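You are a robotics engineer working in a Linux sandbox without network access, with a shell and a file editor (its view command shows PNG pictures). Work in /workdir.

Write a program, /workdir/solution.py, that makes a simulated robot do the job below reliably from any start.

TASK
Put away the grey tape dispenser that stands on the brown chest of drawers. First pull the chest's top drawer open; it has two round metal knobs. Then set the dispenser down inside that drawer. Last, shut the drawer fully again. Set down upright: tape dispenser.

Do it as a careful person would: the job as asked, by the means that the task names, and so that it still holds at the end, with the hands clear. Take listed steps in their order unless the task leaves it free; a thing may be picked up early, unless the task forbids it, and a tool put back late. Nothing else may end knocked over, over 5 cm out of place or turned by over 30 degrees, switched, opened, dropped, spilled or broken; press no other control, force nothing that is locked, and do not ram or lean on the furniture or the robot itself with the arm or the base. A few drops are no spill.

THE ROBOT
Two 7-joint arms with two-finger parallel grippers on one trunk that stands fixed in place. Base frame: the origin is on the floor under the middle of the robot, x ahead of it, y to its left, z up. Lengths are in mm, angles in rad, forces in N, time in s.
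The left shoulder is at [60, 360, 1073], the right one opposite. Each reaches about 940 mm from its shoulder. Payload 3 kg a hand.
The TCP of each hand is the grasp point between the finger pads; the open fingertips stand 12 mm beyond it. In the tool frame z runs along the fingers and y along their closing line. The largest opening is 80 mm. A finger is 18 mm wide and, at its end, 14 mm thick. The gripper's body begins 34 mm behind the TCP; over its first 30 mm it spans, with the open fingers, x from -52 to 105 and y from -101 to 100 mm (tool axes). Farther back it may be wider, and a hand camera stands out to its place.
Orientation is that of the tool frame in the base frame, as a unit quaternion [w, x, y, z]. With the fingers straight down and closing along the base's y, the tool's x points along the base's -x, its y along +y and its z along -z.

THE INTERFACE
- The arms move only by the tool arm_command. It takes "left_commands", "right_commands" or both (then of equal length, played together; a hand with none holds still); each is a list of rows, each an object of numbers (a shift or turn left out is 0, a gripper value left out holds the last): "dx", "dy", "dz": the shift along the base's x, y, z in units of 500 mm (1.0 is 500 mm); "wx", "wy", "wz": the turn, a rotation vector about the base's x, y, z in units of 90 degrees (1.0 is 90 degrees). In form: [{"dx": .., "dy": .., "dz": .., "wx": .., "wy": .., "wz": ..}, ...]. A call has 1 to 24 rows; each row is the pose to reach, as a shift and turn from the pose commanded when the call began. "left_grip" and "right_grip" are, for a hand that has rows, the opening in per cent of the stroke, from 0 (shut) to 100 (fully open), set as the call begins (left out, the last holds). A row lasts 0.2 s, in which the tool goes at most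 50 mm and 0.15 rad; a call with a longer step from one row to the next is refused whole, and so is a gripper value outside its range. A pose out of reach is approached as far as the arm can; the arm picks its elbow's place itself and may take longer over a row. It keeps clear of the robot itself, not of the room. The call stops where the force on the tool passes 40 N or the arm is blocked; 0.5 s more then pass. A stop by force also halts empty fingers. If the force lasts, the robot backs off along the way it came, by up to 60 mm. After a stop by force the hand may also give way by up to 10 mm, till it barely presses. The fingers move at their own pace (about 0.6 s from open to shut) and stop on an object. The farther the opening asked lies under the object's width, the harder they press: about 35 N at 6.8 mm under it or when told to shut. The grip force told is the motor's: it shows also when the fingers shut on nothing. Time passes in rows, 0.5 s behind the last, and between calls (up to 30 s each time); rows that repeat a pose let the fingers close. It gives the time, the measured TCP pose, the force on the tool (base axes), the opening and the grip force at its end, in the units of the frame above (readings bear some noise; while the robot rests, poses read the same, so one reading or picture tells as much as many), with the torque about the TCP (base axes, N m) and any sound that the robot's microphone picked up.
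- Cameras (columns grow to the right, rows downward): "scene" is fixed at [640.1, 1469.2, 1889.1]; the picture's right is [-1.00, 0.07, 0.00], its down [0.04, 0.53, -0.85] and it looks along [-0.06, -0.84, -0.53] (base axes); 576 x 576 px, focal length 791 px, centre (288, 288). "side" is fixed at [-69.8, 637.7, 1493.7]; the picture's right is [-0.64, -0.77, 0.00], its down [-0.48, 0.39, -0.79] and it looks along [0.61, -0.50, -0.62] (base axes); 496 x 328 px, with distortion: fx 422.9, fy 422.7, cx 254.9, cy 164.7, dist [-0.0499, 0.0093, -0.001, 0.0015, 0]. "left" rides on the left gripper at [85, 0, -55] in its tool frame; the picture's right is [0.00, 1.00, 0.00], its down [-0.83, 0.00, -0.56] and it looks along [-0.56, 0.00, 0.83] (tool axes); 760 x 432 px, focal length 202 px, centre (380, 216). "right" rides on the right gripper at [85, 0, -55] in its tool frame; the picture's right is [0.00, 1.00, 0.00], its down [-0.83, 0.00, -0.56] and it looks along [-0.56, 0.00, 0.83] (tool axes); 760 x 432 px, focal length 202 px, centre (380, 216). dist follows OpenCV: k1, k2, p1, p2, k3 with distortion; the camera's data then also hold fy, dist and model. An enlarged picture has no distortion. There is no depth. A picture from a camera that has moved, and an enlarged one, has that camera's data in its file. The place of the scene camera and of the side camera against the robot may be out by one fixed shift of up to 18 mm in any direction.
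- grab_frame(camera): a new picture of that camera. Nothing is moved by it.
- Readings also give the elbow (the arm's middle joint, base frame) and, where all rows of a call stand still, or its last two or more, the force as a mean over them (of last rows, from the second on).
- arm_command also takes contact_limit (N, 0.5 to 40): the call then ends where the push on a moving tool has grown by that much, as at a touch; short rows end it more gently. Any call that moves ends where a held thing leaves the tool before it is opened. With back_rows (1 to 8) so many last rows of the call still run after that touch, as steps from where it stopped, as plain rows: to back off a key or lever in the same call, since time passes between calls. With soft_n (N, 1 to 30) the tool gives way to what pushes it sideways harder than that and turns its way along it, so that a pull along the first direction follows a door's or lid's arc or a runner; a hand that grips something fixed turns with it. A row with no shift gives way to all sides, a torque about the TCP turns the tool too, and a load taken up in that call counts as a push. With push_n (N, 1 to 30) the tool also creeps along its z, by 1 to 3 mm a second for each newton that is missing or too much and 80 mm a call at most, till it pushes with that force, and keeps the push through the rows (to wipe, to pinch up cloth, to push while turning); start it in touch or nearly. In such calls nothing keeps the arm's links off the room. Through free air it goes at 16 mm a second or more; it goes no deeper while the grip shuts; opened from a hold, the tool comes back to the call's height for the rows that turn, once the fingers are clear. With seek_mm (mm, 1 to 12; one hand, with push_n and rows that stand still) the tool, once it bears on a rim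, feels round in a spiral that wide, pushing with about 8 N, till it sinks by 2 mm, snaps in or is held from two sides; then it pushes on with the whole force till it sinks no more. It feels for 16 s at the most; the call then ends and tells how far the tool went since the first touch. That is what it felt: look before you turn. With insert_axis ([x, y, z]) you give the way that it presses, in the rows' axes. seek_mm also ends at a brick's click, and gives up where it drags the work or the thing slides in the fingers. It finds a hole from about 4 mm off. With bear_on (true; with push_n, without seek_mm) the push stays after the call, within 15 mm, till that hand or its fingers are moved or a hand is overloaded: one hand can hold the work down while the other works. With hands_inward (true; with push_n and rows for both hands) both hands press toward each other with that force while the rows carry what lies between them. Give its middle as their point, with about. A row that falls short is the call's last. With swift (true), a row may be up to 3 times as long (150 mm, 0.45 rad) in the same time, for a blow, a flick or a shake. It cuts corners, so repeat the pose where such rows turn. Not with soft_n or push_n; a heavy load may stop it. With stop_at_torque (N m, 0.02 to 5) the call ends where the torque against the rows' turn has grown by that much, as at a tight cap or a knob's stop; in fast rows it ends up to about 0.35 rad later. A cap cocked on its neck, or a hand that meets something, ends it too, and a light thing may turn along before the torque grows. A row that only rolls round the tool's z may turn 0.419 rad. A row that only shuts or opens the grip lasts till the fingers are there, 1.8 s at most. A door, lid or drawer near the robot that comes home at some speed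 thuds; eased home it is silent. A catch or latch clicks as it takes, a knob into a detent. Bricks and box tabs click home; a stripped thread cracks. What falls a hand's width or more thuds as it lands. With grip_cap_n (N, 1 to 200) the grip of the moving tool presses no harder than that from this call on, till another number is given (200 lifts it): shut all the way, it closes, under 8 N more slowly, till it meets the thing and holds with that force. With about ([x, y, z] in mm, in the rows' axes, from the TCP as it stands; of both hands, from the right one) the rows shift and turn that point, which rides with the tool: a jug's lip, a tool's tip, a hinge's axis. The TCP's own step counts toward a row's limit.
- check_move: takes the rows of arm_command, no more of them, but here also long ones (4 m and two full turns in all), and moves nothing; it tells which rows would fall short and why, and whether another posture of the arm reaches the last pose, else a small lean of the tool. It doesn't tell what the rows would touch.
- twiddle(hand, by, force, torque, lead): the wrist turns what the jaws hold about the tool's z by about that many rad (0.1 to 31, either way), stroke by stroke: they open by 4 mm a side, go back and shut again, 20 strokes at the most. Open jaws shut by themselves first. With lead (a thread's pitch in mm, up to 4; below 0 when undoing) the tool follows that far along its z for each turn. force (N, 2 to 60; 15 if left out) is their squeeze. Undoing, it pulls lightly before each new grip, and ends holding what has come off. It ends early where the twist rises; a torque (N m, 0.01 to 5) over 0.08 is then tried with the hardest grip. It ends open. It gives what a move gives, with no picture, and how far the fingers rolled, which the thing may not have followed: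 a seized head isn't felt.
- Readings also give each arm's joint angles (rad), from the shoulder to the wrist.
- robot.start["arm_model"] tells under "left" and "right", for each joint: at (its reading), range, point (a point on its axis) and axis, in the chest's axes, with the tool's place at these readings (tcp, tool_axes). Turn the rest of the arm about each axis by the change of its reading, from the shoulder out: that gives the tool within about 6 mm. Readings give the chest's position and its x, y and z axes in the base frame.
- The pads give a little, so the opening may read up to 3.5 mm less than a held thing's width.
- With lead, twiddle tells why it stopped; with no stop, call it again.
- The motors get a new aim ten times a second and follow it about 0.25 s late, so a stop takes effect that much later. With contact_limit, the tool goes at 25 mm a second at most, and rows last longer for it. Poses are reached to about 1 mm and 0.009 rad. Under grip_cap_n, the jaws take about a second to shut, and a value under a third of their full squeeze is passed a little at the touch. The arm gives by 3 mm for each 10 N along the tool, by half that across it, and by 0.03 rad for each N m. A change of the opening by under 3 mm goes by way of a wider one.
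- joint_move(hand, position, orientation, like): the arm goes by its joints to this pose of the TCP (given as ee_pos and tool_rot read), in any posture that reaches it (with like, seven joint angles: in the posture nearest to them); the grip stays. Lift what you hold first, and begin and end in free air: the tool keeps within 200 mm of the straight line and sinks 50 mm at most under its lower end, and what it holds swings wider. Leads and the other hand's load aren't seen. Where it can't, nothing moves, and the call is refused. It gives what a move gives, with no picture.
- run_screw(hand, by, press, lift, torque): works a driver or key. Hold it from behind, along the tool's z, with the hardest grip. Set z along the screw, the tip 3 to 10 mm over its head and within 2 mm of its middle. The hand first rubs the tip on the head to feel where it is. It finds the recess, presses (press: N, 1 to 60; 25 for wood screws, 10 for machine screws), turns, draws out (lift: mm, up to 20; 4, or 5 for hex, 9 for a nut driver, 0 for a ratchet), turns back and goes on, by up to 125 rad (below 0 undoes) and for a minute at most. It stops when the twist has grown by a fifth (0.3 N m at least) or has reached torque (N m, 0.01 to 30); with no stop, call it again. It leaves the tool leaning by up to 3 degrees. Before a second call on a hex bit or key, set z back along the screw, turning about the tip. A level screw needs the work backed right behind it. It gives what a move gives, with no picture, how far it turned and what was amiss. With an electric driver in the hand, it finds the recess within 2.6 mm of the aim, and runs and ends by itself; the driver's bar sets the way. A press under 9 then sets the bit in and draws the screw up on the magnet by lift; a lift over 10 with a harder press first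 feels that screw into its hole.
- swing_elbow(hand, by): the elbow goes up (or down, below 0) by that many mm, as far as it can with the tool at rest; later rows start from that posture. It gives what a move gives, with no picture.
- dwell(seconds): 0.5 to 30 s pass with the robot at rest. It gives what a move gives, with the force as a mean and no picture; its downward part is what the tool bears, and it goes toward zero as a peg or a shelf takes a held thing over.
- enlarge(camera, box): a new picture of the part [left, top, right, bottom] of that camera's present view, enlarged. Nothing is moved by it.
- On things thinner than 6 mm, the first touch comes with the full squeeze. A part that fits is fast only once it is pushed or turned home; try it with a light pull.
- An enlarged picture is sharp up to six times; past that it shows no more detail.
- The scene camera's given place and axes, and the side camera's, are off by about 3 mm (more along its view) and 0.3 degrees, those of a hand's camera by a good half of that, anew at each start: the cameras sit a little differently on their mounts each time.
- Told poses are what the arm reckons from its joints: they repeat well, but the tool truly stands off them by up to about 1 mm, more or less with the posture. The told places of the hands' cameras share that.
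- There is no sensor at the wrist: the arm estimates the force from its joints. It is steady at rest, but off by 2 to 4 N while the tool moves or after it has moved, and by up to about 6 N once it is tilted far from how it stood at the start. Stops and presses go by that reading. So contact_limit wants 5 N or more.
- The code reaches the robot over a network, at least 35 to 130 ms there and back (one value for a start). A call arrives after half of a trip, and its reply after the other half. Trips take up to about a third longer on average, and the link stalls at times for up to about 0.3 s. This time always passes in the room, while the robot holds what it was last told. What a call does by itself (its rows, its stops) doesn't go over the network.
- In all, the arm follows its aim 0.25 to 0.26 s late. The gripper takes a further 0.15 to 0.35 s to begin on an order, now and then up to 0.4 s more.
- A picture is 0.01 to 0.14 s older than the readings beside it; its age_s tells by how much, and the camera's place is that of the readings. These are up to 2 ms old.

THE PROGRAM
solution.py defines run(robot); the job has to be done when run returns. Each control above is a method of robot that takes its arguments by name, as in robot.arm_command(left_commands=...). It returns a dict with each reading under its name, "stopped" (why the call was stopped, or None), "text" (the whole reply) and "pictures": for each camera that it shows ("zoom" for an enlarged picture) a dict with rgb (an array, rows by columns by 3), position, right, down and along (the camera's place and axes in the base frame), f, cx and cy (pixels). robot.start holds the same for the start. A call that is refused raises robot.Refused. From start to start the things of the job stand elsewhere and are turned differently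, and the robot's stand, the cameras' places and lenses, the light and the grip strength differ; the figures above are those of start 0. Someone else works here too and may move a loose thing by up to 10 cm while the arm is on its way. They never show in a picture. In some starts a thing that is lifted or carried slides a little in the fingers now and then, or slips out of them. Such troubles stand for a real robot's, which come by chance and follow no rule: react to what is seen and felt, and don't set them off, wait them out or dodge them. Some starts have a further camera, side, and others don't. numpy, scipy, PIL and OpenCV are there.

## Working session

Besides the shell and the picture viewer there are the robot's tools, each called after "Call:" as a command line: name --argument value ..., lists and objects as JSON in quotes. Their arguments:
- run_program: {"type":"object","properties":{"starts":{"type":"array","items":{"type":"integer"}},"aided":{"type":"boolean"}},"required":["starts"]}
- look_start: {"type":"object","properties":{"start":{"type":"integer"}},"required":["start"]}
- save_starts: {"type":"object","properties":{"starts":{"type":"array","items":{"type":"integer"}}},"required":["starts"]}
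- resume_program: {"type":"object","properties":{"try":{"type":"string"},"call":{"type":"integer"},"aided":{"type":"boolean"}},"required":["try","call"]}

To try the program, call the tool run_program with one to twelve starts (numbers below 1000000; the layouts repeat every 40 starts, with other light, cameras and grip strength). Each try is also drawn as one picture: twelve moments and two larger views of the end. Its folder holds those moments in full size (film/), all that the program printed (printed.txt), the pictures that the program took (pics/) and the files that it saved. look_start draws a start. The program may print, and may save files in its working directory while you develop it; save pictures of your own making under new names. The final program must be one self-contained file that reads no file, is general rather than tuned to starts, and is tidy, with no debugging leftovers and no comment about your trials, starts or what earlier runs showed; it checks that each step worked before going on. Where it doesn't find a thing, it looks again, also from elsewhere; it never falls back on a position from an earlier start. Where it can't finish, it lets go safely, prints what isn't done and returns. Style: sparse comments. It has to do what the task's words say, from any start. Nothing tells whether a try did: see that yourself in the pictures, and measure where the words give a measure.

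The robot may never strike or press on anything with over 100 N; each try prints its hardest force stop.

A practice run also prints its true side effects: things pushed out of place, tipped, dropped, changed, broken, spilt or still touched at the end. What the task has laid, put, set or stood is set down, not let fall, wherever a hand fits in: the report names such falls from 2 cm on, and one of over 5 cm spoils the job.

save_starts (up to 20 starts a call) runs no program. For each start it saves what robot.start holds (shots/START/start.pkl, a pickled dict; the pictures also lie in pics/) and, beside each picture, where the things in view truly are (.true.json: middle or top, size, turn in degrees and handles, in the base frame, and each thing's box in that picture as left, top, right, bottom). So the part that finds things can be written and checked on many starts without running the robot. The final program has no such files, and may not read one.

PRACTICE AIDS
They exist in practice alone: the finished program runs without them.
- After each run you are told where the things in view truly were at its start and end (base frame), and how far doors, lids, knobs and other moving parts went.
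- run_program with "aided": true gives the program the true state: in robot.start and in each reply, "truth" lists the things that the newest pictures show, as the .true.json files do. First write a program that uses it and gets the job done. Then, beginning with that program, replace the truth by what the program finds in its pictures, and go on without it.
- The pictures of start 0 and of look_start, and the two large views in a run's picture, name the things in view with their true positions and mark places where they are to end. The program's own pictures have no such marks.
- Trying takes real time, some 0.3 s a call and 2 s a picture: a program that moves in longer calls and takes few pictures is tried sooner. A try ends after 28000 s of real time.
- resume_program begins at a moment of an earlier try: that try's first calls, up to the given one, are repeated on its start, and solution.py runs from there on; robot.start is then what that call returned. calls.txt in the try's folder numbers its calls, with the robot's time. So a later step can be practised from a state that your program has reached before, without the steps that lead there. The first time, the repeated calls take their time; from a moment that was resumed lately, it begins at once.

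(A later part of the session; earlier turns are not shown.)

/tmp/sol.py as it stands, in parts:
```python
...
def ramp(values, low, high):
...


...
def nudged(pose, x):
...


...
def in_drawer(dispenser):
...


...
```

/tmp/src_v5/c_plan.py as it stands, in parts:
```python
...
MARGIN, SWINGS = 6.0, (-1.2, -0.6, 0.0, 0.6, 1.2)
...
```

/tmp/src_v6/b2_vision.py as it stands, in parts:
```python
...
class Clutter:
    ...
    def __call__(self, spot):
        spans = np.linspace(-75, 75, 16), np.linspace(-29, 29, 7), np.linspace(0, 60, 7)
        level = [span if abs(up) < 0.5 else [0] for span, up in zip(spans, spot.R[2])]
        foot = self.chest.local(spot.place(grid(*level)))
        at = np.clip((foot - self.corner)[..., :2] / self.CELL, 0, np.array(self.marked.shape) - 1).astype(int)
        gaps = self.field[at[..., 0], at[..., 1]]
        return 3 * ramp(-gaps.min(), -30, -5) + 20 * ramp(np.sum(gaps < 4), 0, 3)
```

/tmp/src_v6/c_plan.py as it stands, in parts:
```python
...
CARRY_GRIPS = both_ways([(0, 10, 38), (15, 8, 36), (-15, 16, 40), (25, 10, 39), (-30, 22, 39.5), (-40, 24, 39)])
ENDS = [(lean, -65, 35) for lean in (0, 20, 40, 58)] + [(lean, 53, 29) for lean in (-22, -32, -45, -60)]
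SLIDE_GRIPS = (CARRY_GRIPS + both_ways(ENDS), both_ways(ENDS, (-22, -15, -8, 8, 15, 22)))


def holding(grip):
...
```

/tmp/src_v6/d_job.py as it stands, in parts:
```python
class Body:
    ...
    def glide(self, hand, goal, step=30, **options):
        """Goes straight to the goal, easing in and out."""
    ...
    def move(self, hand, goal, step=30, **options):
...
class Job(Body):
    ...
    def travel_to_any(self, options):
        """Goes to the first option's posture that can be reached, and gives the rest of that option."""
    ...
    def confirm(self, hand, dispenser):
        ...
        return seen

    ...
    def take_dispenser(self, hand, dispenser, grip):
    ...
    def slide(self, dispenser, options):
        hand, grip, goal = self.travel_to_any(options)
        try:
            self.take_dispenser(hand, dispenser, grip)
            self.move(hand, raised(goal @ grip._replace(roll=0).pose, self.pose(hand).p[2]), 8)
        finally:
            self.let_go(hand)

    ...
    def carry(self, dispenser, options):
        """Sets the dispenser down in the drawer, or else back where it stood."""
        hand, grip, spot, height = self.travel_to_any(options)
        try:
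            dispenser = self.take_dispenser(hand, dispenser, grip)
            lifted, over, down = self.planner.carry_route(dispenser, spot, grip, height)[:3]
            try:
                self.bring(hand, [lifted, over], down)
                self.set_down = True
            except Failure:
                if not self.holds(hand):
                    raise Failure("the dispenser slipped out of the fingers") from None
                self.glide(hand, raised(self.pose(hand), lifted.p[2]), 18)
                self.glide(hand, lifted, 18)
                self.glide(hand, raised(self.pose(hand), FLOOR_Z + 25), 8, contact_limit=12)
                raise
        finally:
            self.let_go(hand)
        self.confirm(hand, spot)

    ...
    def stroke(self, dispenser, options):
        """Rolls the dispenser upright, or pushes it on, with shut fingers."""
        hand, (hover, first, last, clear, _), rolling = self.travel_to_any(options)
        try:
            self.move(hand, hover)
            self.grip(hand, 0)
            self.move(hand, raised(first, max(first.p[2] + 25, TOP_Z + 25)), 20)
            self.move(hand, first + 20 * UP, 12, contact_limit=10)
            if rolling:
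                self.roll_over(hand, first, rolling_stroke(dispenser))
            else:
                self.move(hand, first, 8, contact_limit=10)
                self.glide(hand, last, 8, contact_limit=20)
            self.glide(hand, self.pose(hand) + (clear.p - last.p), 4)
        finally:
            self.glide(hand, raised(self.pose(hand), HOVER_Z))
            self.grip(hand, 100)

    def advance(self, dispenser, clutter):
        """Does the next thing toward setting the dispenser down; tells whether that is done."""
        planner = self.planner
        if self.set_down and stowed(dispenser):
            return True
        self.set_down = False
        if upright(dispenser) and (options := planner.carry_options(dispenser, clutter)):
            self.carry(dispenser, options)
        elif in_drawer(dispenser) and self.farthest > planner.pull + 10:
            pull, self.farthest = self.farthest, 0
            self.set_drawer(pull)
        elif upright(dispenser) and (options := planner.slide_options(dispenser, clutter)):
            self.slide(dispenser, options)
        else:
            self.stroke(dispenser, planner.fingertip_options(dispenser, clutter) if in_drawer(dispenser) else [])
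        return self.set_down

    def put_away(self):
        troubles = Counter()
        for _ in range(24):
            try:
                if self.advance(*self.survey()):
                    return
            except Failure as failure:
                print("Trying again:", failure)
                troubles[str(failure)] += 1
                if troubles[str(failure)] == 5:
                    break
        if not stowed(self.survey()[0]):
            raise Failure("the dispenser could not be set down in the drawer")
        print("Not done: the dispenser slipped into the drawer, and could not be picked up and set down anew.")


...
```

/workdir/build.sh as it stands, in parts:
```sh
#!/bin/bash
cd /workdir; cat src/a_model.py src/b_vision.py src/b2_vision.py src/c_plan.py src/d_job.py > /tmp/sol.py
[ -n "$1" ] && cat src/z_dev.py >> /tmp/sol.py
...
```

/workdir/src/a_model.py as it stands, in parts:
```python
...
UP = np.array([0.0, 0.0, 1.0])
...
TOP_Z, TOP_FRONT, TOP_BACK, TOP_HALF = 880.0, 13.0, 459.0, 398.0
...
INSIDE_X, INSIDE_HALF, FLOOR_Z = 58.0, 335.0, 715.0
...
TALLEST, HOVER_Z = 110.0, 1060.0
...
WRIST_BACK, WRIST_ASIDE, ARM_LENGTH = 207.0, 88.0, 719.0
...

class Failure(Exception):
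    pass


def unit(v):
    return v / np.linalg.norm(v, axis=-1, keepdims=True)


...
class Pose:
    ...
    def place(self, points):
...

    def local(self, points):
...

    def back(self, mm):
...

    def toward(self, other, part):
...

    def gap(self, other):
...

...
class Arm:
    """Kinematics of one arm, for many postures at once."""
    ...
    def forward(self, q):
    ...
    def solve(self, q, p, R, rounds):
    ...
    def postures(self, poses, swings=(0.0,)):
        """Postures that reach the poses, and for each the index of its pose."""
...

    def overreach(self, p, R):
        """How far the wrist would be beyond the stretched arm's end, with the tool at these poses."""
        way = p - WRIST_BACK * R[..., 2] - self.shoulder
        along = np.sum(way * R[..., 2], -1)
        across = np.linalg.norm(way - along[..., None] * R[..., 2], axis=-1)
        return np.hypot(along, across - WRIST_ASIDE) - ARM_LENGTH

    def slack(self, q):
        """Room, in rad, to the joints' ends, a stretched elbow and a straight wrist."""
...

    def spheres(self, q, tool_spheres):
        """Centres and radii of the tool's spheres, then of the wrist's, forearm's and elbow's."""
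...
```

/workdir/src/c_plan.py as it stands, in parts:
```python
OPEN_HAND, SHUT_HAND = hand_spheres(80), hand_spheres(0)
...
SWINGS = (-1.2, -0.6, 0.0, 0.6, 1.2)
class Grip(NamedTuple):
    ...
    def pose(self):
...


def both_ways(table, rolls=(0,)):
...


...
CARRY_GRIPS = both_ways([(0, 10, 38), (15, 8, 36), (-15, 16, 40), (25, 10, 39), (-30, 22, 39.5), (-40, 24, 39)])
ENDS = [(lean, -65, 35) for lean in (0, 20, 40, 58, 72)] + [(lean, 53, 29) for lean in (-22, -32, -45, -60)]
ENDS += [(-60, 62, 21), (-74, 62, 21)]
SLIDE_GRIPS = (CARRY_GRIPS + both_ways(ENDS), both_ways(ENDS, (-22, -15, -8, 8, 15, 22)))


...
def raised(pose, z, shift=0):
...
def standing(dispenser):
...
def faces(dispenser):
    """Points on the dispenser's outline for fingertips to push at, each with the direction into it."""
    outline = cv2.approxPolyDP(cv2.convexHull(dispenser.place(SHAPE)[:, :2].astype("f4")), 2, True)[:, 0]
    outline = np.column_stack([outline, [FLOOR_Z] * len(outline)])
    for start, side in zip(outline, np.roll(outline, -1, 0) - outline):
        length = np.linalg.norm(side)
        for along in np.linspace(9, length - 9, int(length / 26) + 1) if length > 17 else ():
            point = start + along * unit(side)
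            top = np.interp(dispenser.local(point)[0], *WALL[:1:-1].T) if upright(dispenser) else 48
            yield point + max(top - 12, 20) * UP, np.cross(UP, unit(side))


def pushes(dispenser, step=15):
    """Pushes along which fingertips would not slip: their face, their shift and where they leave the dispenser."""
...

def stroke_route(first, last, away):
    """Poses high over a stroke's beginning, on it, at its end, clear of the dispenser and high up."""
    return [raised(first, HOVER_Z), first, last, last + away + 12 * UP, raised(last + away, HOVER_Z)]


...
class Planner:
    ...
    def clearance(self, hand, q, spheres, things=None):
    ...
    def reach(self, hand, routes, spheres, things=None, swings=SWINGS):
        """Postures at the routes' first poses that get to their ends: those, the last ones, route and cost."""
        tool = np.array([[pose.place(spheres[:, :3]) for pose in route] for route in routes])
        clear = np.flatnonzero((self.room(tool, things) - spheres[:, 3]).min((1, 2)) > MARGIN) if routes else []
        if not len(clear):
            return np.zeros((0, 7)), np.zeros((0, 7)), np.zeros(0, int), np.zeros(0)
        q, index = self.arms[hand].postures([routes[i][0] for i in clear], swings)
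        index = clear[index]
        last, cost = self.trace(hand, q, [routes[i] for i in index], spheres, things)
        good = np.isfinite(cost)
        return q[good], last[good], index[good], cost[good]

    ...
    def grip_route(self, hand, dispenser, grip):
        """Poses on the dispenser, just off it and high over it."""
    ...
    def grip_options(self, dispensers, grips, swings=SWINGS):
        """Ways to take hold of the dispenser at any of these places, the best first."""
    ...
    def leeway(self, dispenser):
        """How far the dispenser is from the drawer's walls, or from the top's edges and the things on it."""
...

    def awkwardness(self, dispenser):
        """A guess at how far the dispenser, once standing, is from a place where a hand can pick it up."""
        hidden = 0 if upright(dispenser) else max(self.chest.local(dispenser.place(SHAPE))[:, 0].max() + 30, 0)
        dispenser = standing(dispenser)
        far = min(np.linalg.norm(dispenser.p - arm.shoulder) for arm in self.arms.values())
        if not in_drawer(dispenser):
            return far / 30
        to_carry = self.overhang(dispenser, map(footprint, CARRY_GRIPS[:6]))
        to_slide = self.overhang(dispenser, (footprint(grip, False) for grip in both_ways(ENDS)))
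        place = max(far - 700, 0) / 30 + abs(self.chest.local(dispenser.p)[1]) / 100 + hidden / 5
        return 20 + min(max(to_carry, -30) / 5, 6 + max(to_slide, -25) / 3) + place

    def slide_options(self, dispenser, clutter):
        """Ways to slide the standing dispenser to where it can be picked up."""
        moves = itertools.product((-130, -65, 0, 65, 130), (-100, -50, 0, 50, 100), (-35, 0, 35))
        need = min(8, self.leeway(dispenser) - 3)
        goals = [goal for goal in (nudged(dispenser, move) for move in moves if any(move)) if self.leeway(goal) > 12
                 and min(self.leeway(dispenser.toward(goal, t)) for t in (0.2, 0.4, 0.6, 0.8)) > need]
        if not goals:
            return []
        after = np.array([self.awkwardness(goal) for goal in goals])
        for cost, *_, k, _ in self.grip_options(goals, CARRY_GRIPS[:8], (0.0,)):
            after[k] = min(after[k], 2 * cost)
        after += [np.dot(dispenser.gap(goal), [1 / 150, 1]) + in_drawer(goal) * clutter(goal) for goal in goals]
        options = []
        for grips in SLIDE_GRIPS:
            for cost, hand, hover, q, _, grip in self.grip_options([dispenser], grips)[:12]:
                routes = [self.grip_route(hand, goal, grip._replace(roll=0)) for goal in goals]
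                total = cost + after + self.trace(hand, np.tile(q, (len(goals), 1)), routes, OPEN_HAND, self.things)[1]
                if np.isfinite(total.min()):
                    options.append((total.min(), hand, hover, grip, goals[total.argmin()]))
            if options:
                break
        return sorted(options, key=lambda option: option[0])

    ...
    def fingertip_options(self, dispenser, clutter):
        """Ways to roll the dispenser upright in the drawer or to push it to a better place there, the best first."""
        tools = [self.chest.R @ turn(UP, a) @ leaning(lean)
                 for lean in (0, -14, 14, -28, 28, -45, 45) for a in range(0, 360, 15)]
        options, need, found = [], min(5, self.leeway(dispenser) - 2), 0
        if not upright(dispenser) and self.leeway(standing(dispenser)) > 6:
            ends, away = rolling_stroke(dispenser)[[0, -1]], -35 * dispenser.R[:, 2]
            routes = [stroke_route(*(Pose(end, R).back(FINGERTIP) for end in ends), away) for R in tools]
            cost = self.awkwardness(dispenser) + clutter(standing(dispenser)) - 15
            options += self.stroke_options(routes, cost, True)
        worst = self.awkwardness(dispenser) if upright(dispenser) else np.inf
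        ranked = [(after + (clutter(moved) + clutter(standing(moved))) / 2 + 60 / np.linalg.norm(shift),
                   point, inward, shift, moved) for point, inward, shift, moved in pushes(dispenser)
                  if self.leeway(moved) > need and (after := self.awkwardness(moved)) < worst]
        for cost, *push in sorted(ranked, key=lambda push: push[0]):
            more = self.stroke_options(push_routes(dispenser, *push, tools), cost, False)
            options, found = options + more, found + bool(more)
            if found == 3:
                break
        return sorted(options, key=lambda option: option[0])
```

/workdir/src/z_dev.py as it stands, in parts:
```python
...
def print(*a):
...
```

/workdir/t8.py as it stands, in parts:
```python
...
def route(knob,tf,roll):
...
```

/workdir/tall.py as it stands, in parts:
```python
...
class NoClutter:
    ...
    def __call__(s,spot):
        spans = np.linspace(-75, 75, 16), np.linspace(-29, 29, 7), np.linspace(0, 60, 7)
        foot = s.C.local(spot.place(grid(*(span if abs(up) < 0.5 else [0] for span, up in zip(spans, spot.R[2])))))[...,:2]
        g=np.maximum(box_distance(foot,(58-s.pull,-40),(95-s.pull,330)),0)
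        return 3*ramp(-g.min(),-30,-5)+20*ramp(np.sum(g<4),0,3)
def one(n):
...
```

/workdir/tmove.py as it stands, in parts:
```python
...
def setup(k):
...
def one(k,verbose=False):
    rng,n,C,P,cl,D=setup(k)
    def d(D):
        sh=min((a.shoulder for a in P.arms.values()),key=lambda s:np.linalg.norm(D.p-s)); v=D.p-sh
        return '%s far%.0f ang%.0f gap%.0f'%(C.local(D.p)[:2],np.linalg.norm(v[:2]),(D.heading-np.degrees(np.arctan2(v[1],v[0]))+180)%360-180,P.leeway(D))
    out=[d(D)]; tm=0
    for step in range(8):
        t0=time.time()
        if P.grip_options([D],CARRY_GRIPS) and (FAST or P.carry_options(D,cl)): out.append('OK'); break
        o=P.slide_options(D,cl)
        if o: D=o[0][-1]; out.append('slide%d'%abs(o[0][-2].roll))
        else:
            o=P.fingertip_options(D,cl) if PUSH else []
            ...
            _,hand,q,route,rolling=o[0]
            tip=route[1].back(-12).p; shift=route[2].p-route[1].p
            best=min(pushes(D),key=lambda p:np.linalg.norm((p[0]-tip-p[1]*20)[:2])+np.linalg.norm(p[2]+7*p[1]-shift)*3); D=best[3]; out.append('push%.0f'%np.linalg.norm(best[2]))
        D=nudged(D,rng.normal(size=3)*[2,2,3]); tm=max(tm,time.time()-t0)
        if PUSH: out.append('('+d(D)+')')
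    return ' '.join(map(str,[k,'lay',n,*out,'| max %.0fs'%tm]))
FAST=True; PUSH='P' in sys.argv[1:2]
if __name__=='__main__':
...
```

```bash
cd /workdir && cat > /tmp/tst2.py <<'EOF'
import sys; sys.path.insert(0,'/workdir')
from tmove import *
def why(P,hand,q,route,spheres):
    arm=P.arms[hand]; q=q[None].copy()
    for li,leg in enumerate(route):
        p,R=arm.forward(q)[:2]; s=Pose(p[0],R[0])
        for part in np.linspace(0,1,8)[1:]:
            t=s.toward(leg,part); q,e=arm.solve(q,t.p[None],t.R[None],3)
            c=P.clearance(hand,q,spheres,P.things)[0]; sl=arm.slack(q)[0]
            if c<=6 or sl<=0 or e[0]>4e-3: return 'leg%d %.1f room%.0f slack%.2f err%.3f q%s'%(li,part,c,sl,e[0],np.round(q[0],1).tolist())
    return 'ok'
for k in [65,205,333,372,26,133]:
    rng,n,C,P,cl,D=setup(k)
    G=SLIDE_GRIPS[0]+SLIDE_GRIPS[1]
    poses=[D@g.pose for g in G]; p=np.array([t.p for t in poses]); R=np.array([t.R for t in poses])
    room=(P.room(np.array([t.place(OPEN_HAND[:,:3]) for t in poses]),P.things)-OPEN_HAND[:,3]).min(1)
    for h,a in P.arms.items():
        over=a.overreach(p,R)
        for i in np.flatnonzero((over<-2)&(room>6))[:4]:
            q,_=a.postures([poses[i]],SWINGS)
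            print(k,h,tuple(G[i]),'over %.0f'%over[i],len(q),[why(P,h,x,P.grip_route(h,D,G[i]),OPEN_HAND) for x in q[:2]])
print()
for k in [143,181,226,266,346]:
    rng,n,C,P,cl,D=setup(k)
    moves = itertools.product((-130, -65, 0, 65, 130), (-100, -50, 0, 50, 100), (-35, 0, 35))
    need = min(8, P.leeway(D) - 3)
    gs=[(m,nudged(D,m)) for m in moves if any(m)]
    gs = [(m,goal) for m,goal in gs if P.leeway(goal) > 12 and min(P.leeway(D.toward(goal, t)) for t in (0.2, 0.4, 0.6, 0.8)) > need]
    gs.sort(key=lambda g:P.awkwardness(g[1]))
    print(k,'goals',len(gs),[(len(P.grip_options([D],g))) for g in SLIDE_GRIPS])
    o=P.grip_options([D],SLIDE_GRIPS[0]+SLIDE_GRIPS[1])
    print('  ',Counter((x[1],tuple(x[-1])) for x in o))
    cost,hand,hover,q,_,grip=o[0]
    for m,goal in gs[:4]: print('    ',tuple(grip),m,why(P,hand,q,P.grip_route(hand,goal,grip._replace(roll=0)),OPEN_HAND))
EOF
OMP_NUM_THREADS=1 python /tmp/tst2.py
```

```text
65 left (-60, 53, 29, False, 0) over -6 0 []
65 left (-45, 53, 29, False, 22) over -2 0 []
65 left (-60, 53, 29, False, -22) over -5 0 []
65 left (-60, 53, 29, False, -15) over -5 0 []
205 left (-45, 53, 29, False, 22) over -3 0 []
205 left (-60, 53, 29, False, 15) over -2 0 []
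205 left (-60, 53, 29, False, 22) over -6 4 ['leg0 0.1 room-34 slack0.00 err0.000 q[0.7, 1.5, -1.1, 0.7, 0.3, 0.3, -1.7]', 'leg0 0.1 room-25 slack0.01 err0.000 q[0.6, 1.4, -0.8, 0.7, -0.2, 0.3, -1.5]']
333 right (-45, 53, 29, False, 0) over -3 0 []
333 right (-60, 53, 29, False, 0) over -9 0 []
333 right (-45, 53, 29, False, 8) over -3 0 []
333 right (-45, 53, 29, False, 15) over -4 0 []
372 right (-60, 53, 29, False, 0) over -5 0 []
372 right (-45, 53, 29, False, 15) over -4 0 []
372 right (-45, 53, 29, False, 22) over -8 0 []
372 right (-60, 53, 29, False, 8) over -9 2 ['leg1 0.4 room35 slack-0.00 err0.000 q[0.1, 1.2, 0.6, 1.0, 0.6, 0.2, 1.7]', 'leg1 0.3 room26 slack-0.02 err0.000 q[0.1, 1.3, 0.7, 0.9, 0.4, 0.2, 1.8]']
26 left (-45, 53, 29, False, -22) over -3 0 []
133 right (-60, 53, 29, False, 0) over -2 0 []
133 right (-60, 53, 29, False, -22) over -3 0 []
133 right (-60, 53, 29, False, -15) over -2 0 []
133 right (-60, 53, 29, False, -8) over -2 0 []

143 goals 9 [0, 62]
   Counter({('left', (20, -65, 35, False, 15)): 18, ('left', (20, -65, 35, True, 15)): 17, ('left', (20, -65, 35, False, 22)): 14, ('left', (20, -65, 35, True, 22)): 13})
     (20, -65, 35, True, 15) (65, 50, -35) leg0 0.3 room5 slack0.65 err0.000 q[-0.3, 0.2, -0.5, 2.3, 0.6, 0.9, 0.3]
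     (20, -65, 35, True, 15) (65, 50, 0) leg0 0.3 room5 slack0.60 err0.000 q[-0.3, 0.1, -0.5, 2.4, 0.6, 0.9, 0.4]
     (20, -65, 35, True, 15) (65, 50, 35) leg0 0.3 room-12 slack0.52 err0.000 q[-0.3, 0.1, -0.6, 2.4, 0.6, 0.8, 0.5]
     (20, -65, 35, True, 15) (0, 50, -35) leg0 0.3 room5 slack0.70 err0.000 q[-0.3, 0.2, -0.5, 2.3, 0.6, 1.0, 0.3]
181 goals 13 [0, 40]
   Counter({('left', (-22, 53, 29, False, -22)): 21, ('left', (-22, 53, 29, False, -15)): 19})
     (-22, 53, 29, False, -15) (-65, 0, 0) leg0 0.1 room-1 slack0.72 err0.000 q[-0.5, 0.2, -0.2, 2.2, 0.6, 0.9, 0.3]
     (-22, 53, 29, False, -15) (-65, -50, -35) leg0 0.1 room2 slack0.75 err0.000 q[-0.5, 0.2, -0.2, 2.2, 0.6, 1.0, 0.3]
     (-22, 53, 29, False, -15) (-65, -50, 0) leg0 0.1 room-0 slack0.72 err0.000 q[-0.5, 0.2, -0.2, 2.2, 0.6, 0.9, 0.4]
     (-22, 53, 29, False, -15) (-65, -50, 35) leg0 0.1 room-10 slack0.69 err0.000 q[-0.5, 0.2, -0.2, 2.2, 0.6, 0.9, 0.4]
226 goals 23 [0, 27]
   Counter({('left', (-45, 53, 29, False, -8)): 8, ('left', (-45, 53, 29, False, -15)): 8, ('left', (-45, 53, 29, False, -22)): 6, ('left', (-32, 53, 29, False, -22)): 5})
     (-45, 53, 29, False, -8) (65, 0, -35) leg0 0.3 room15 slack-0.01 err0.000 q[0.4, 1.2, -0.0, 0.7, 0.8, 0.7, 1.8]
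     (-45, 53, 29, False, -8) (65, 0, 0) leg0 0.7 room1 slack0.19 err0.000 q[0.4, 1.0, -0.0, 1.1, 0.9, 0.5, 1.8]
     (-45, 53, 29, False, -8) (65, 0, 35) leg0 0.1 room15 slack-0.01 err0.000 q[0.5, 1.1, -0.1, 0.9, 0.9, 0.4, 2.0]
     (-45, 53, 29, False, -8) (0, 0, 35) leg0 0.1 room15 slack-0.07 err0.000 q[0.5, 1.2, -0.1, 0.8, 0.8, 0.5, 2.1]
266 goals 31 [7, 117]
   Counter({('right', (-45, 53, 29, False, -22)): 20, ('right', (-60, 53, 29, False, -22)): 20, ('right', (-32, 53, 29, True, -22)): 13, ('left', (-45, 53, 29, False, -8)): 12, ('right', (-32, 53, 29, False, -22)): 12, ('right', (-60, 53, 29, False, -15)): 10, ('left', (-45, 53, 29, False, -15)): 9, ('left', (-45, 53, 29, False, -22)): 9, ('left', (-45, 53, 29, False, 0)): 7, ('left', (-45, 53, 29, False, 8)): 5, ('right', (-45, 53, 29, False, -15)): 4, ('left', (-45, 53, 29, False, 15)): 3})
     (-45, 53, 29, False, 0) (130, 0, 0) leg0 0.3 room6 slack-0.07 err0.000 q[0.4, 1.0, 0.0, 1.2, 0.4, 0.1, -3.6]
     (-45, 53, 29, False, 0) (130, -50, 35) leg0 0.1 room17 slack-0.00 err0.000 q[0.5, 1.1, -0.1, 1.1, 0.4, 0.2, -3.4]
     (-45, 53, 29, False, 0) (65, 0, -35) leg0 0.1 room19 slack-0.08 err0.008 q[0.4, 1.1, 0.1, 1.0, 0.3, 0.3, -3.6]
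     (-45, 53, 29, False, 0) (65, 0, 0) leg0 0.3 room17 slack-0.00 err0.000 q[0.4, 1.1, -0.0, 1.1, 0.4, 0.2, -3.5]
346 goals 30 [6, 36]
   Counter({('left', (-45, 53, 29, False, -15)): 9, ('left', (-45, 53, 29, False, -8)): 8, ('left', (-45, 53, 29, False, -22)): 8, ('left', (-45, 53, 29, False, 0)): 6, ('left', (-32, 53, 29, False, -15)): 6, ('left', (-32, 53, 29, False, -22)): 5})
     (-45, 53, 29, False, 0) (130, 50, 35) leg0 0.1 room0 slack0.10 err0.000 q[0.5, 1.1, -0.3, 1.0, 1.1, 0.5, 1.9]
     (-45, 53, 29, False, 0) (65, 50, 0) leg0 0.3 room3 slack0.18 err0.000 q[0.5, 1.1, -0.2, 1.0, 1.1, 0.6, 1.8]
     (-45, 53, 29, False, 0) (65, 0, -35) leg0 0.1 room2 slack0.02 err0.000 q[0.4, 1.2, -0.3, 0.7, 1.1, 0.8, 1.9]
     (-45, 53, 29, False, 0) (65, 0, 0) leg0 0.3 room1 slack0.15 err0.000 q[0.5, 1.1, -0.2, 0.9, 1.1, 0.6, 1.8]
```

```bash
cd /workdir && python - <<'EOF'
import re
s=open('src/c_plan.py').read()
s=s.replace('''    outline = np.column_stack([outline, [FLOOR_Z] * len(outline)])''','''    outline = np.column_stack([outline, [FLOOR_Z if in_drawer(dispenser) else TOP_Z] * len(outline)])''')
s=s.replace('''        if not in_drawer(dispenser):
            return far / 30
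''','''        if not in_drawer(dispenser):
            return far / 30 + max(self.hindrance(dispenser), -15) / 3
''')
s=s.replace('''    def awkwardness(self, dispenser):''','''    def hindrance(self, dispenser):
        """By how much the best grip on the dispenser lacks reach or room."""
        poses = [dispenser @ grip.pose for grip in SLIDE_GRIPS[0]]
        p, R = np.array([t.p for t in poses]), np.array([t.R for t in poses])
        beyond = np.minimum(*(arm.overreach(p, R) for arm in self.arms.values()))
        room = self.room(np.array([t.place(OPEN_HAND[:, :3]) for t in poses]), self.things) - OPEN_HAND[:, 3]
        return np.maximum(beyond + 15, 2 * (MARGIN - room.min(1))).min()

    def awkwardness(self, dispenser):''')
s=s.replace('''for lean in (0, -14, 14, -28, 28, -45, 45) for a in range(0, 360, 15)]''','''for lean in (0, -14, 14, -28, 28, -45, 45, -60) for a in range(0, 360, 15)]''')
open('src/c_plan.py','w').write(s)
EOF
KS="[26,41,53,65,66,93,106,133,138,143,147,173,181,201,205,218,226,266,275,306,333,346,372,409,413,441,461]"
time OMP_NUM_THREADS=1 timeout 570 python tmove.py P "$KS"
```

```text
26 lay 26 [110. -49.] far946 ang113 gap70 push75 ([102. -93.] far959 ang141 gap34) slide15 ([ 77. -33.] far910 ang134 gap25) slide0 ([125. -21.] far949 ang129 gap77) slide0 ([ 79. -33.] far912 ang133 gap28) slide8 ([ 97. -95.] far955 ang167 gap23) slide0 ([116.  19.] far915 ang-119 gap36) OK | max 58s
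41 lay 1 [193. -98.] far954 ang92 gap15 STUCK | max 0s
53 lay 13 [213. -58.] far999 ang174 gap71 STUCK | max 0s
65 lay 25 [263. -81.] far979 ang-169 gap34 push60 ([ 239. -101.] far973 ang172 gap28) slide15 ([104. -74.] far840 ang140 gap48) OK | max 44s
66 lay 26 [  62. -155.] far955 ang112 gap19 push60 ([  55. -195.] far971 ang132 gap14) push15 ([  53. -205.] far975 ang139 gap6) STUCK | max 21s
93 lay 13 [198. -61.] far986 ang179 gap70 STUCK | max 0s
106 lay 26 [  71. -118.] far944 ang112 gap30 push75 ([  57. -158.] far953 ang142 gap5) slide15 ([109.   1.] far925 ang170 gap31) OK | max 18s
133 lay 13 [193. -63.] far983 ang176 gap66 STUCK | max 0s
138 lay 18 [199. -72.] far926 ang69 gap47 push75 ([228. -36.] far924 ang79 gap35) slide0 ([141.  50.] far812 ang83 gap57) OK | max 14s
143 lay 23 [188. 181.] far445 ang-121 gap10 push90 ([106. 159.] far422 ang-96 gap14) OK | max 3s
147 lay 27 [258.  92.] far916 ang83 gap16 push75 ([297. 116.] far918 ang53 gap7) slide15 ([168. 117.] far849 ang24 gap92) OK | max 24s
173 lay 13 [220. -27.] far979 ang-146 gap100 push30 ([236. -19.] far978 ang-161 gap96) STUCK | max 60s
181 lay 21 [170. 159.] far496 ang57 gap13 push30 ([191. 157.] far508 ang67 gap12) slide0 ([130.  97.] far534 ang77 gap50) OK | max 13s
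201 lay 1 [203. -78.] far953 ang102 gap32 push45 ([ 189. -109.] far955 ang120 gap6) STUCK | max 44s
205 lay 5 [345. -88.] far962 ang-140 gap46 push45 ([374. -94.] far983 ang-157 gap21) STUCK | max 18s
218 lay 18 [213. -50.] far930 ang73 gap37 push75 ([239. -11.] far906 ang88 gap6) slide0 ([102. -16.] far815 ang41 gap22) OK | max 27s
226 lay 26 [ 79. -36.] far913 ang105 gap35 push75 ([ 66. -79.] far921 ang139 gap13) slide0 ([87.  1.] far905 ang164 gap12) OK | max 46s
266 lay 26 [102. -37.] far934 ang130 gap53 push15 ([110. -30.] far939 ang120 gap70) slide0 ([ 64. -37.] far900 ang126 gap21) slide8 ([110. -27.] far938 ang161 gap38) slide0 ([133.  90.] far857 ang-121 gap39) slide0 ([125.  40.] far899 ang-119 gap45) OK | max 76s
275 lay 35 [165. -89.] far902 ang-102 gap31 push75 ([191. -50.] far910 ang-135 gap87) slide0 ([95. 18.] far795 ang-135 gap15) OK | max 24s
real	9m30.013s
user	0m0.354s
sys	0m0.073s
```

```bash
cd /workdir && cp -r src /tmp/src_v7a && python - <<'EOF'
s=open('src/c_plan.py').read()
s=s.replace('''ENDS = [(lean, -65, 35) for lean in (0, 20, 40, 58, 72)] + [(lean, 53, 29) for lean in (-22, -32, -45, -60)]
ENDS += [(-60, 62, 21), (-74, 62, 21)]
SLIDE_GRIPS = (CARRY_GRIPS + both_ways(ENDS), both_ways(ENDS, (-22, -15, -8, 8, 15, 22)))
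''','''ENDS = [(lean, -65, 35) for lean in (0, 20, 40, 58)] + [(lean, 53, 29) for lean in (-22, -32, -45, -60)]
VERY_ENDS, ROLLS = [(40, -72, 38), (58, -72, 38), (-32, 68, 27), (-45, 68, 27), (-60, 68, 29)], (-22, -15, -8, 8, 15, 22)
SLIDE_GRIPS = (CARRY_GRIPS + both_ways(ENDS), both_ways(ENDS, ROLLS), both_ways(VERY_ENDS, (0, *ROLLS)))
''')
s=s.replace('''            for cost, hand, hover, q, _, grip in self.grip_options([dispenser], grips)[:12]:
                routes = [self.grip_route(hand, goal, grip._replace(roll=0)) for goal in goals]
''','''            tried = Counter()
            for cost, hand, hover, q, _, grip in self.grip_options([dispenser], grips):
                tried[hand, grip] += 1
                if tried[hand, grip] > 3 or len(options) == 12:
                    continue
                routes = [self.slide_route(hand, dispenser, goal, grip) for goal in goals]
''')
s=s.replace('''    def slide_options(self''','''    def slide_route(self, hand, dispenser, goal, grip):
        """Poses of the hand: on the way, then level at the goal, just off it and high over it."""
        return [dispenser.toward(goal, 0.7) @ grip.pose, *self.grip_route(hand, goal, grip._replace(roll=0))]

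    def slide_options(self''')
s=s.replace("return far / 30 + max(self.hindrance(dispenser), -15) / 3","return far / 30 + max(self.hindrance(dispenser), -15) / 3")
open('src/c_plan.py','w').write(s)
s=open('tmove.py').read()
s=s.replace("if PUSH: out.append(","if 1: out.append(").replace("FAST=True;","""import os
if os.environ.get('WR'):
    WR=float(os.environ['WR'])
    Arm.slack=lambda self,q: np.minimum.reduce([np.minimum(q - self.low, self.high - q).min(1) - 0.08, (q[:, 3] - 0.72) * 0.7, np.maximum(np.abs(q[:, 5]) - 0.2,0.01 if WR==0 else -9)])
FAST=True;""")
open('tmove.py','w').write(s)
EOF
KS="[26,41,53,65,66,93,106,133,138,143,147,173,181,201,205,218,226,266,275,306,333,346,372,409,413,441,461]"
time OMP_NUM_THREADS=1 timeout 280 python tmove.py - "$KS" | cut -c1-230; time WR=0 OMP_NUM_THREADS=1 timeout 280 python tmove.py - "$KS" | cut -c1-230
```

```text
26 lay 26 [110. -49.] far946 ang113 gap70 STUCK | max 0s
41 lay 1 [193. -98.] far954 ang92 gap15 STUCK | max 0s
53 lay 13 [213. -58.] far999 ang174 gap71 STUCK | max 0s
65 lay 25 [263. -81.] far979 ang-169 gap34 slide0 ([100. -33.] far819 ang180 gap21) OK | max 3s
66 lay 26 [  62. -155.] far955 ang112 gap19 STUCK | max 0s
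93 lay 13 [198. -61.] far986 ang179 gap70 slide0 ([80. -3.] far855 ang141 gap21) OK | max 3s
106 lay 26 [  71. -118.] far944 ang112 gap30 STUCK | max 0s
133 lay 13 [193. -63.] far983 ang176 gap66 slide0 ([129.  83.] far841 ang-139 gap50) OK | max 3s
138 lay 18 [199. -72.] far926 ang69 gap47 STUCK | max 0s
143 lay 23 [188. 181.] far445 ang-121 gap10 STUCK | max 0s
147 lay 27 [258.  92.] far916 ang83 gap16 STUCK | max 0s
173 lay 13 [220. -27.] far979 ang-146 gap100 STUCK | max 0s
181 lay 21 [170. 159.] far496 ang57 gap13 slide15 ([164.  60.] far581 ang64 gap37) OK | max 1s
201 lay 1 [203. -78.] far953 ang102 gap32 STUCK | max 0s
205 lay 5 [345. -88.] far962 ang-140 gap46 slide15 ([247.  43.] far798 ang-105 gap66) OK | max 2s
218 lay 18 [213. -50.] far930 ang73 gap37 STUCK | max 0s
226 lay 26 [ 79. -36.] far913 ang105 gap35 slide15 ([ 79. -34.] far912 ang142 gap19) slide0 ([90. 48.] far878 ang-144 gap12) OK | max 2s
266 lay 26 [102. -37.] far934 ang130 gap53 slide22 ([103. -36.] far935 ang163 gap30) slide0 ([123.  85.] far857 ang-118 gap43) OK | max 3s
275 lay 35 [165. -89.] far902 ang-102 gap31 STUCK | max 0s
306 lay 26 [  98. -101.] far960 ang111 gap43 STUCK | max 0s
333 lay 13 [173. -89.] far976 ang-176 gap46 slide0 ([91. 55.] far842 ang143 gap28) OK | max 3s
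346 lay 26 [ 99. -19.] far924 ang104 gap56 slide15 ([ 99. -23.] far926 ang140 gap40) slide0 ([143.  -3.] far945 ang-144 gap65) slide0 ([114.  73.] far865 ang-108 gap34) OK | max 2s
372 lay 12 [168.  39.] far918 ang-107 gap40 slide8 ([ 89. 127.] far805 ang-69 gap17) OK | max 2s
409 lay 9 [171. 191.] far760 ang-17 gap19 STUCK | max 0s
413 lay 13 [215. -37.] far985 ang-153 gap85 STUCK | max 0s
441 lay 1 [220.  19.] far916 ang144 gap16 STUCK | max 0s
461 lay 21 [160. 159.] far490 ang47 gap8 STUCK | max 0s
26 lay 26 [110. -49.] far946 ang113 gap70 STUCK | max 0s
41 lay 1 [193. -98.] far954 ang92 gap15 STUCK | max 0s
53 lay 13 [213. -58.] far999 ang174 gap71 STUCK | max 0s
65 lay 25 [263. -81.] far979 ang-169 gap34 slide0 ([100. -33.] far819 ang180 gap21) OK | max 3s
66 lay 26 [  62. -155.] far955 ang112 gap19 STUCK | max 0s
93 lay 13 [198. -61.] far986 ang179 gap70 slide0 ([124.  85.] far837 ang-140 gap45) OK | max 3s
106 lay 26 [  71. -118.] far944 ang112 gap30 STUCK | max 0s
133 lay 13 [193. -63.] far983 ang176 gap66 slide0 ([129.  83.] far841 ang-139 gap50) OK | max 3s
138 lay 18 [199. -72.] far926 ang69 gap47 STUCK | max 0s
143 lay 23 [188. 181.] far445 ang-121 gap10 STUCK | max 0s
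147 lay 27 [258.  92.] far916 ang83 gap16 STUCK | max 0s
173 lay 13 [220. -27.] far979 ang-146 gap100 slide22 ([140.  84.] far845 ang-145 gap63) OK | max 2s
181 lay 21 [170. 159.] far496 ang57 gap13 slide15 ([164.  60.] far581 ang64 gap37) OK | max 1s
201 lay 1 [203. -78.] far953 ang102 gap32 STUCK | max 0s
205 lay 5 [345. -88.] far962 ang-140 gap46 slide15 ([247.  44.] far798 ang-140 gap95) OK | max 2s
218 lay 18 [213. -50.] far930 ang73 gap37 STUCK | max 0s
226 lay 26 [ 79. -36.] far913 ang105 gap35 slide15 ([ 79. -34.] far912 ang142 gap19) slide0 ([90. 48.] far878 ang-144 gap12) OK | max 2s
266 lay 26 [102. -37.] far934 ang130 gap53 slide15 ([103. -36.] far935 ang163 gap30) slide0 ([123.  85.] far857 ang-118 gap43) OK | max 3s
275 lay 35 [165. -89.] far902 ang-102 gap31 STUCK | max 0s
306 lay 26 [  98. -101.] far960 ang111 gap43 STUCK | max 0s
333 lay 13 [173. -89.] far976 ang-176 gap46 slide0 ([91. 54.] far842 ang178 gap10) OK | max 1s
346 lay 26 [ 99. -19.] far924 ang104 gap56 slide15 ([ 99. -23.] far926 ang140 gap40) slide0 ([ 98. -25.] far926 ang174 gap20) OK | max 2s
372 lay 12 [168.  39.] far918 ang-107 gap40 slide8 ([ 89. 127.] far805 ang-69 gap17) OK | max 2s
409 lay 9 [171. 191.] far760 ang-17 gap19 STUCK | max 0s
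413 lay 13 [215. -37.] far985 ang-153 gap85 STUCK | max 0s
441 lay 1 [220.  19.] far916 ang144 gap16 STUCK | max 0s
461 lay 21 [160. 159.] far490 ang47 gap8 slide22 ([ 83. 125.] far492 ang19 gap16) OK | max 1s
real	0m32.194s
user	1m1.739s
sys	0m0.329s

real	0m30.497s
user	0m58.047s
sys	0m0.295s
```

```bash
cd /workdir && python - <<'EOF'
s=open('src/c_plan.py').read()
s=s.replace('''        tool = np.array([[pose.place(spheres[:, :3]) for pose in route] for route in routes])
        clear = np.flatnonzero((self.room(tool, things) - spheres[:, 3]).min((1, 2)) > MARGIN) if routes else []
        if not len(clear):''','''        clear = [i for i, route in enumerate(routes) if self.arms[hand].overreach(route).max() < 0]
        if clear:
            tool = np.array([[pose.place(spheres[:, :3]) for pose in routes[i]] for i in clear])
            clear = np.array(clear)[(self.room(tool, things) - spheres[:, 3]).min((1, 2)) > MARGIN]
        if not len(clear):''')
s=s.replace('''    def hindrance(self, dispenser):
        """By how much the best grip on the dispenser lacks reach or room."""
        poses = [dispenser @ grip.pose for grip in SLIDE_GRIPS[0]]
        p, R = np.array([t.p for t in poses]), np.array([t.R for t in poses])
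        beyond = np.minimum(*(arm.overreach(p, R) for arm in self.arms.values()))
''','''    def hindrance(self, dispenser, grips):
        """By how much the best of these grips on the dispenser lacks reach or room."""
        poses = [dispenser @ grip.pose for grip in grips]
        beyond = np.minimum(*(arm.overreach(poses) for arm in self.arms.values()))
''')
s=s.replace("""return np.maximum(beyond + 15, 2 * (MARGIN - room.min(1))).min()""","""return max(np.maximum(beyond + 30, 2 * (15 - room.min(1))).min(), 0)""")
s=s.replace("return far / 30 + max(self.hindrance(dispenser), -15) / 3","return far / 30 + self.hindrance(dispenser, CARRY_GRIPS) / 12 + self.hindrance(dispenser, SLIDE_GRIPS[0]) / 3")
s=s.replace("options, need, found = [], min(5, self.leeway(dispenser) - 2), 0","options, need, found = [], min(5 if in_drawer(dispenser) else 14, self.leeway(dispenser) - 2), 0")
open('src/c_plan.py','w').write(s)
s=open('src/a_model.py').read()
s=s.replace('''    def overreach(self, p, R):
        """How far the wrist would be beyond the stretched arm's end, with the tool at these poses."""
        way = p - WRIST_BACK * R[..., 2] - self.shoulder
        along = np.sum(way * R[..., 2], -1)
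        across = np.linalg.norm(way - along[..., None] * R[..., 2], axis=-1)
''','''    def overreach(self, poses):
        """How far the wrist would be beyond the stretched arm's end, with the tool at these poses."""
        x, y, along = np.array([pose.local(self.shoulder) for pose in poses]).T + [[0], [0], [WRIST_BACK]]
''').replace("np.hypot(along, across - WRIST_ASIDE) - ARM_LENGTH","np.hypot(along, np.hypot(x, y) - WRIST_ASIDE) - ARM_LENGTH")
open('src/a_model.py','w').write(s)
EOF
grep -E "slide|STUCK" /tmp/mv.txt | wc -l; grep -E "slide.*slide" /tmp/mv.txt | wc -l
KS="[26,41,53,66,106,138,143,147,173,201,218,226,266,275,306,346,409,413,441,461]"
time OMP_NUM_THREADS=1 timeout 560 python tmove.py P "$KS" | cut -c1-330
```

```text
140
2
26 lay 26 [110. -49.] far946 ang113 gap70 push75 ([102. -93.] far959 ang141 gap34) slide22 ([97. 47.] far882 ang-149 gap21) OK | max 4s
41 lay 1 [193. -98.] far954 ang92 gap15 STUCK | max 0s
53 lay 13 [213. -58.] far999 ang174 gap71 STUCK | max 0s
66 lay 26 [  62. -155.] far955 ang112 gap19 push45 ([  57. -187.] far968 ang125 gap22) push15 ([  53. -197.] far971 ang132 gap12) STUCK | max 2s
106 lay 26 [  71. -118.] far944 ang112 gap30 push60 ([  60. -151.] far951 ang135 gap13) slide15 ([ 82. -10.] far905 ang130 gap32) OK | max 3s
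138 lay 18 [199. -72.] far926 ang69 gap47 push75 ([228. -36.] far924 ang79 gap35) slide0 ([141.  50.] far812 ang83 gap57) OK | max 3s
143 lay 23 [188. 181.] far445 ang-121 gap10 push90 ([106. 159.] far422 ang-96 gap14) OK | max 2s
147 lay 27 [258.  92.] far916 ang83 gap16 push30 ([251.  64.] far936 ang80 gap40) push75 ([294.  84.] far943 ang48 gap39) slide15 ([167. 154.] far816 ang59 gap85) OK | max 4s
173 lay 13 [220. -27.] far979 ang-146 gap100 push30 ([236. -19.] far978 ang-161 gap96) slide0 ([107.  37.] far864 ang-168 gap27) OK | max 5s
201 lay 1 [203. -78.] far953 ang102 gap32 STUCK | max 0s
218 lay 18 [213. -50.] far930 ang73 gap37 push45 ([232. -58.] far946 ang138 gap34) push15 ([231. -68.] far953 ang95 gap43) push45 ([217. -97.] far952 ang108 gap15) STUCK | max 4s
226 lay 26 [ 79. -36.] far913 ang105 gap35 slide15 ([ 79. -34.] far912 ang142 gap19) slide0 ([90. 48.] far878 ang-144 gap12) OK | max 1s
266 lay 26 [102. -37.] far934 ang130 gap53 slide22 ([103. -36.] far935 ang163 gap30) slide0 ([123.  85.] far857 ang-118 gap43) OK | max 2s
275 lay 35 [165. -89.] far902 ang-102 gap31 push75 ([191. -50.] far910 ang-135 gap87) slide0 ([95. 18.] far795 ang-135 gap15) OK | max 3s
306 lay 26 [  98. -101.] far960 ang111 gap43 push75 ([  86. -152.] far974 ang138 gap25) push15 ([  86. -161.] far979 ang143 gap21) push15 ([  91. -171.] far988 ang146 gap14) STUCK | max 3s
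346 lay 26 [ 99. -19.] far924 ang104 gap56 slide15 ([ 99. -23.] far926 ang140 gap40) slide0 ([143.  -3.] far945 ang-144 gap65) slide0 ([114.  73.] far865 ang-108 gap34) OK | max 1s
409 lay 9 [171. 191.] far760 ang-17 gap19 push45 ([154. 180.] far763 ang2 gap20) OK | max 3s
413 lay 13 [215. -37.] far985 ang-153 gap85 push30 ([226. -34.] far987 ang-165 gap82) STUCK | max 5s
441 lay 1 [220.  19.] far916 ang144 gap16 push30 ([202.  -3.] far921 ang103 gap35) slide22 ([103.  16.] far823 ang134 gap50) OK | max 3s
461 lay 21 [160. 159.] far490 ang47 gap8 push15 ([174. 150.] far505 ang42 gap15) OK | max 7s
real	0m54.538s
user	1m39.088s
sys	0m0.377s
```

```bash
cd /workdir && python - <<'EOF'
s=open('src/c_plan.py').read()
s=s.replace('''def stroke_route(first, last, away):
    """Poses high over a stroke's beginning, on it, at its end, clear of the dispenser and high up."""
    return [raised(first, HOVER_Z), first, last, last + away + 12 * UP, raised(last + away, HOVER_Z)]
''','''def way_up(pose):
    """Poses straight over this one, then high up and a little drawn back."""
    return [raised(pose, np.clip(pose.p[2] + 70, TOP_Z + 25, HOVER_Z)), raised(pose.back(60), HOVER_Z)]


def stroke_route(first, last, away):
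    """Poses down to a stroke's beginning, at its end, clear of the dispenser and up again."""
    clear = last + away + 12 * UP
    return [*way_up(first)[::-1], first, last, clear, *way_up(clear)]
''')
s=s.replace('''VERY_ENDS, ROLLS = [(40, -72, 38), (58, -72, 38), (-32, 68, 27), (-45, 68, 27), (-60, 68, 29)], (-22, -15, -8, 8, 15, 22)
''','''VERY_ENDS = [(40, -72, 38), (58, -72, 38), (-32, 68, 27), (-45, 68, 27), (-60, 68, 29)]
ROLLS = (-22, -15, -8, 8, 15, 22)
''')
s=s.replace('''"""Ways to roll the dispenser upright in the drawer or to push it to a better place there, the best first."""''','''"""Ways to roll the dispenser upright or to push it to a better place, the best first."""''')
s=s.replace('''        ranked = [(after + (clutter(moved) + clutter(standing(moved))) / 2 + 60 / np.linalg.norm(shift),''','''        ranked = [(after + (clutter(moved) + clutter(standing(moved))) / 2 + 60 / np.linalg.norm(shift),''')
s=s.replace("np.dot(dispenser.gap(goal), [1 / 150, 1]) + in_drawer(goal) * clutter(goal) for goal in goals]","np.dot(dispenser.gap(goal), [1 / 150, 1]) + clutter(goal) for goal in goals]")
open('src/c_plan.py','w').write(s)

s=open('src/b2_vision.py').read()
s=s.replace("        return 3 * ramp(-gaps.min(), -30, -5) + 20 * ramp(np.sum(gaps < 4), 0, 3)","        return in_drawer(spot) * (3 * ramp(-gaps.min(), -30, -5) + 20 * ramp(np.sum(gaps < 4), 0, 3))")
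open('src/b2_vision.py','w').write(s)

s=open('src/a_model.py').read()
s=s.replace('''class Failure(Exception):
    pass
''','''class Failure(Exception):
    pass


class Slip(Failure):
    pass
''')
open('src/a_model.py','w').write(s)

s=open('src/d_job.py').read()
s=s.replace('''raise Failure("the dispenser slipped out of the fingers") from None''','''raise Slip("the dispenser slipped out of the fingers") from None''')
s=s.replace('''        for _ in range(24):
            try:
                if self.advance''','''        for _ in range(30):
            try:
                if self.advance''')
s=s.replace("troubles[str(failure)] += 1","troubles[str(failure)] += not isinstance(failure, Slip)")
s=s.replace('''            self.take_dispenser(hand, dispenser, grip)
            self.move(hand, raised(goal @ grip._replace(roll=0).pose, self.pose(hand).p[2]), 8)
''','''            dispenser = self.take_dispenser(hand, dispenser, grip)
            level = self.pose(hand).p[2]
            for pose in self.planner.slide_route(hand, dispenser, goal, grip)[:2]:
                self.move(hand, raised(pose, level), 8)
''')
s=s.replace('''        hand, (hover, first, last, clear, _), rolling = self.travel_to_any(options)
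        try:
            self.move(hand, hover)
            self.grip(hand, 0)
            self.move(hand, raised(first, max(first.p[2] + 25, TOP_Z + 25)), 20)
''','''        hand, (hover, above, first, last, clear, *_), rolling = self.travel_to_any(options)
        try:
            self.move(hand, hover)
            if not in_drawer(dispenser):
                self.confirm(hand, dispenser)
            self.grip(hand, 0)
            self.move(hand, above, 20)
''')
s=s.replace('''            self.glide(hand, raised(self.pose(hand), HOVER_Z))
            self.grip(hand, 100)
''','''            for pose in way_up(self.pose(hand)):
                self.glide(hand, pose)
            self.grip(hand, 100)
''')
s=s.replace("self.stroke(dispenser, planner.fingertip_options(dispenser, clutter) if in_drawer(dispenser) else [])","self.stroke(dispenser, planner.fingertip_options(dispenser, clutter))")
open('src/d_job.py','w').write(s)

for f in ('tmove.py','tpush3.py'):
    s=open(f).read()
    s=s.replace("tip=route[1].back(-12).p; shift=route[2].p-route[1].p","tip=route[2].back(-12).p; shift=route[3].p-route[2].p")
    s=s.replace("best=min(pushes(D),key=lambda p:np.linalg.norm((p[0]-tip-p[1]*20)[:2])+np.linalg.norm(p[2]+7*p[1]-shift)*3)","best=min(pushes(D),key=lambda p:np.linalg.norm((p[0]-tip-p[1]*14)[:2])+np.linalg.norm(p[2]+7*p[1]-shift)*100)")
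    open(f,'w').write(s)
s=open('tall.py').read()
s=s.replace("return 3*ramp(-g.min(),-30,-5)+20*ramp(np.sum(g<4),0,3)","return in_drawer(spot)*(3*ramp(-g.min(),-30,-5)+20*ramp(np.sum(g<4),0,3))")
open('tall.py','w').write(s)
EOF
KS="[26,41,53,66,106,138,143,147,173,201,218,226,266,275,306,346,409,413,441,461]"
time OMP_NUM_THREADS=1 timeout 560 python tmove.py P "$KS" | cut -c1-330
```

```text
26 lay 26 [110. -49.] far946 ang113 gap70 push75 ([102. -93.] far959 ang141 gap34) slide22 ([97. 47.] far882 ang-149 gap21) OK | max 5s
41 lay 1 [193. -98.] far954 ang92 gap15 STUCK | max 0s
53 lay 13 [213. -58.] far999 ang174 gap71 STUCK | max 0s
66 lay 26 [  62. -155.] far955 ang112 gap19 push45 ([  57. -187.] far968 ang125 gap22) push15 ([  53. -197.] far971 ang132 gap12) STUCK | max 2s
106 lay 26 [  71. -118.] far944 ang112 gap30 push60 ([  60. -151.] far951 ang135 gap13) slide15 ([ 82. -10.] far905 ang130 gap32) OK | max 3s
138 lay 18 [199. -72.] far926 ang69 gap47 push75 ([228. -36.] far924 ang79 gap35) slide0 ([141.  50.] far812 ang83 gap57) OK | max 4s
143 lay 23 [188. 181.] far445 ang-121 gap10 push90 ([106. 159.] far422 ang-96 gap14) OK | max 2s
147 lay 27 [258.  92.] far916 ang83 gap16 push30 ([251.  64.] far936 ang80 gap40) push75 ([294.  84.] far943 ang48 gap39) slide15 ([167. 154.] far816 ang59 gap85) OK | max 4s
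173 lay 13 [220. -27.] far979 ang-146 gap100 push30 ([236. -19.] far978 ang-161 gap96) slide0 ([107.  37.] far864 ang-168 gap27) OK | max 5s
201 lay 1 [203. -78.] far953 ang102 gap32 STUCK | max 0s
218 lay 18 [213. -50.] far930 ang73 gap37 push45 ([232. -58.] far946 ang138 gap34) push45 ([223. -85.] far953 ang107 gap26) STUCK | max 4s
226 lay 26 [ 79. -36.] far913 ang105 gap35 slide15 ([ 79. -34.] far912 ang142 gap19) slide0 ([90. 48.] far878 ang-144 gap12) OK | max 1s
266 lay 26 [102. -37.] far934 ang130 gap53 slide22 ([103. -36.] far935 ang163 gap30) slide0 ([123.  85.] far857 ang-118 gap43) OK | max 2s
275 lay 35 [165. -89.] far902 ang-102 gap31 push75 ([191. -50.] far910 ang-135 gap87) slide0 ([95. 18.] far795 ang-135 gap15) OK | max 3s
306 lay 26 [  98. -101.] far960 ang111 gap43 push75 ([  86. -152.] far974 ang138 gap25) push15 ([  86. -161.] far979 ang143 gap21) push15 ([  91. -171.] far988 ang146 gap14) STUCK | max 4s
346 lay 26 [ 99. -19.] far924 ang104 gap56 slide15 ([ 99. -23.] far926 ang140 gap40) slide0 ([143.  -3.] far945 ang-144 gap65) slide0 ([114.  73.] far865 ang-108 gap34) OK | max 1s
409 lay 9 [171. 191.] far760 ang-17 gap19 push30 ([160. 182.] far763 ang-5 gap21) OK | max 6s
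413 lay 13 [215. -37.] far985 ang-153 gap85 push30 ([226. -34.] far987 ang-165 gap82) STUCK | max 6s
441 lay 1 [220.  19.] far916 ang144 gap16 push30 ([202.  -3.] far921 ang103 gap35) slide22 ([103.  16.] far823 ang134 gap50) OK | max 4s
461 lay 21 [160. 159.] far490 ang47 gap8 push15 ([174. 150.] far505 ang42 gap15) OK | max 9s
real	0m57.221s
user	1m46.949s
sys	0m0.496s
```

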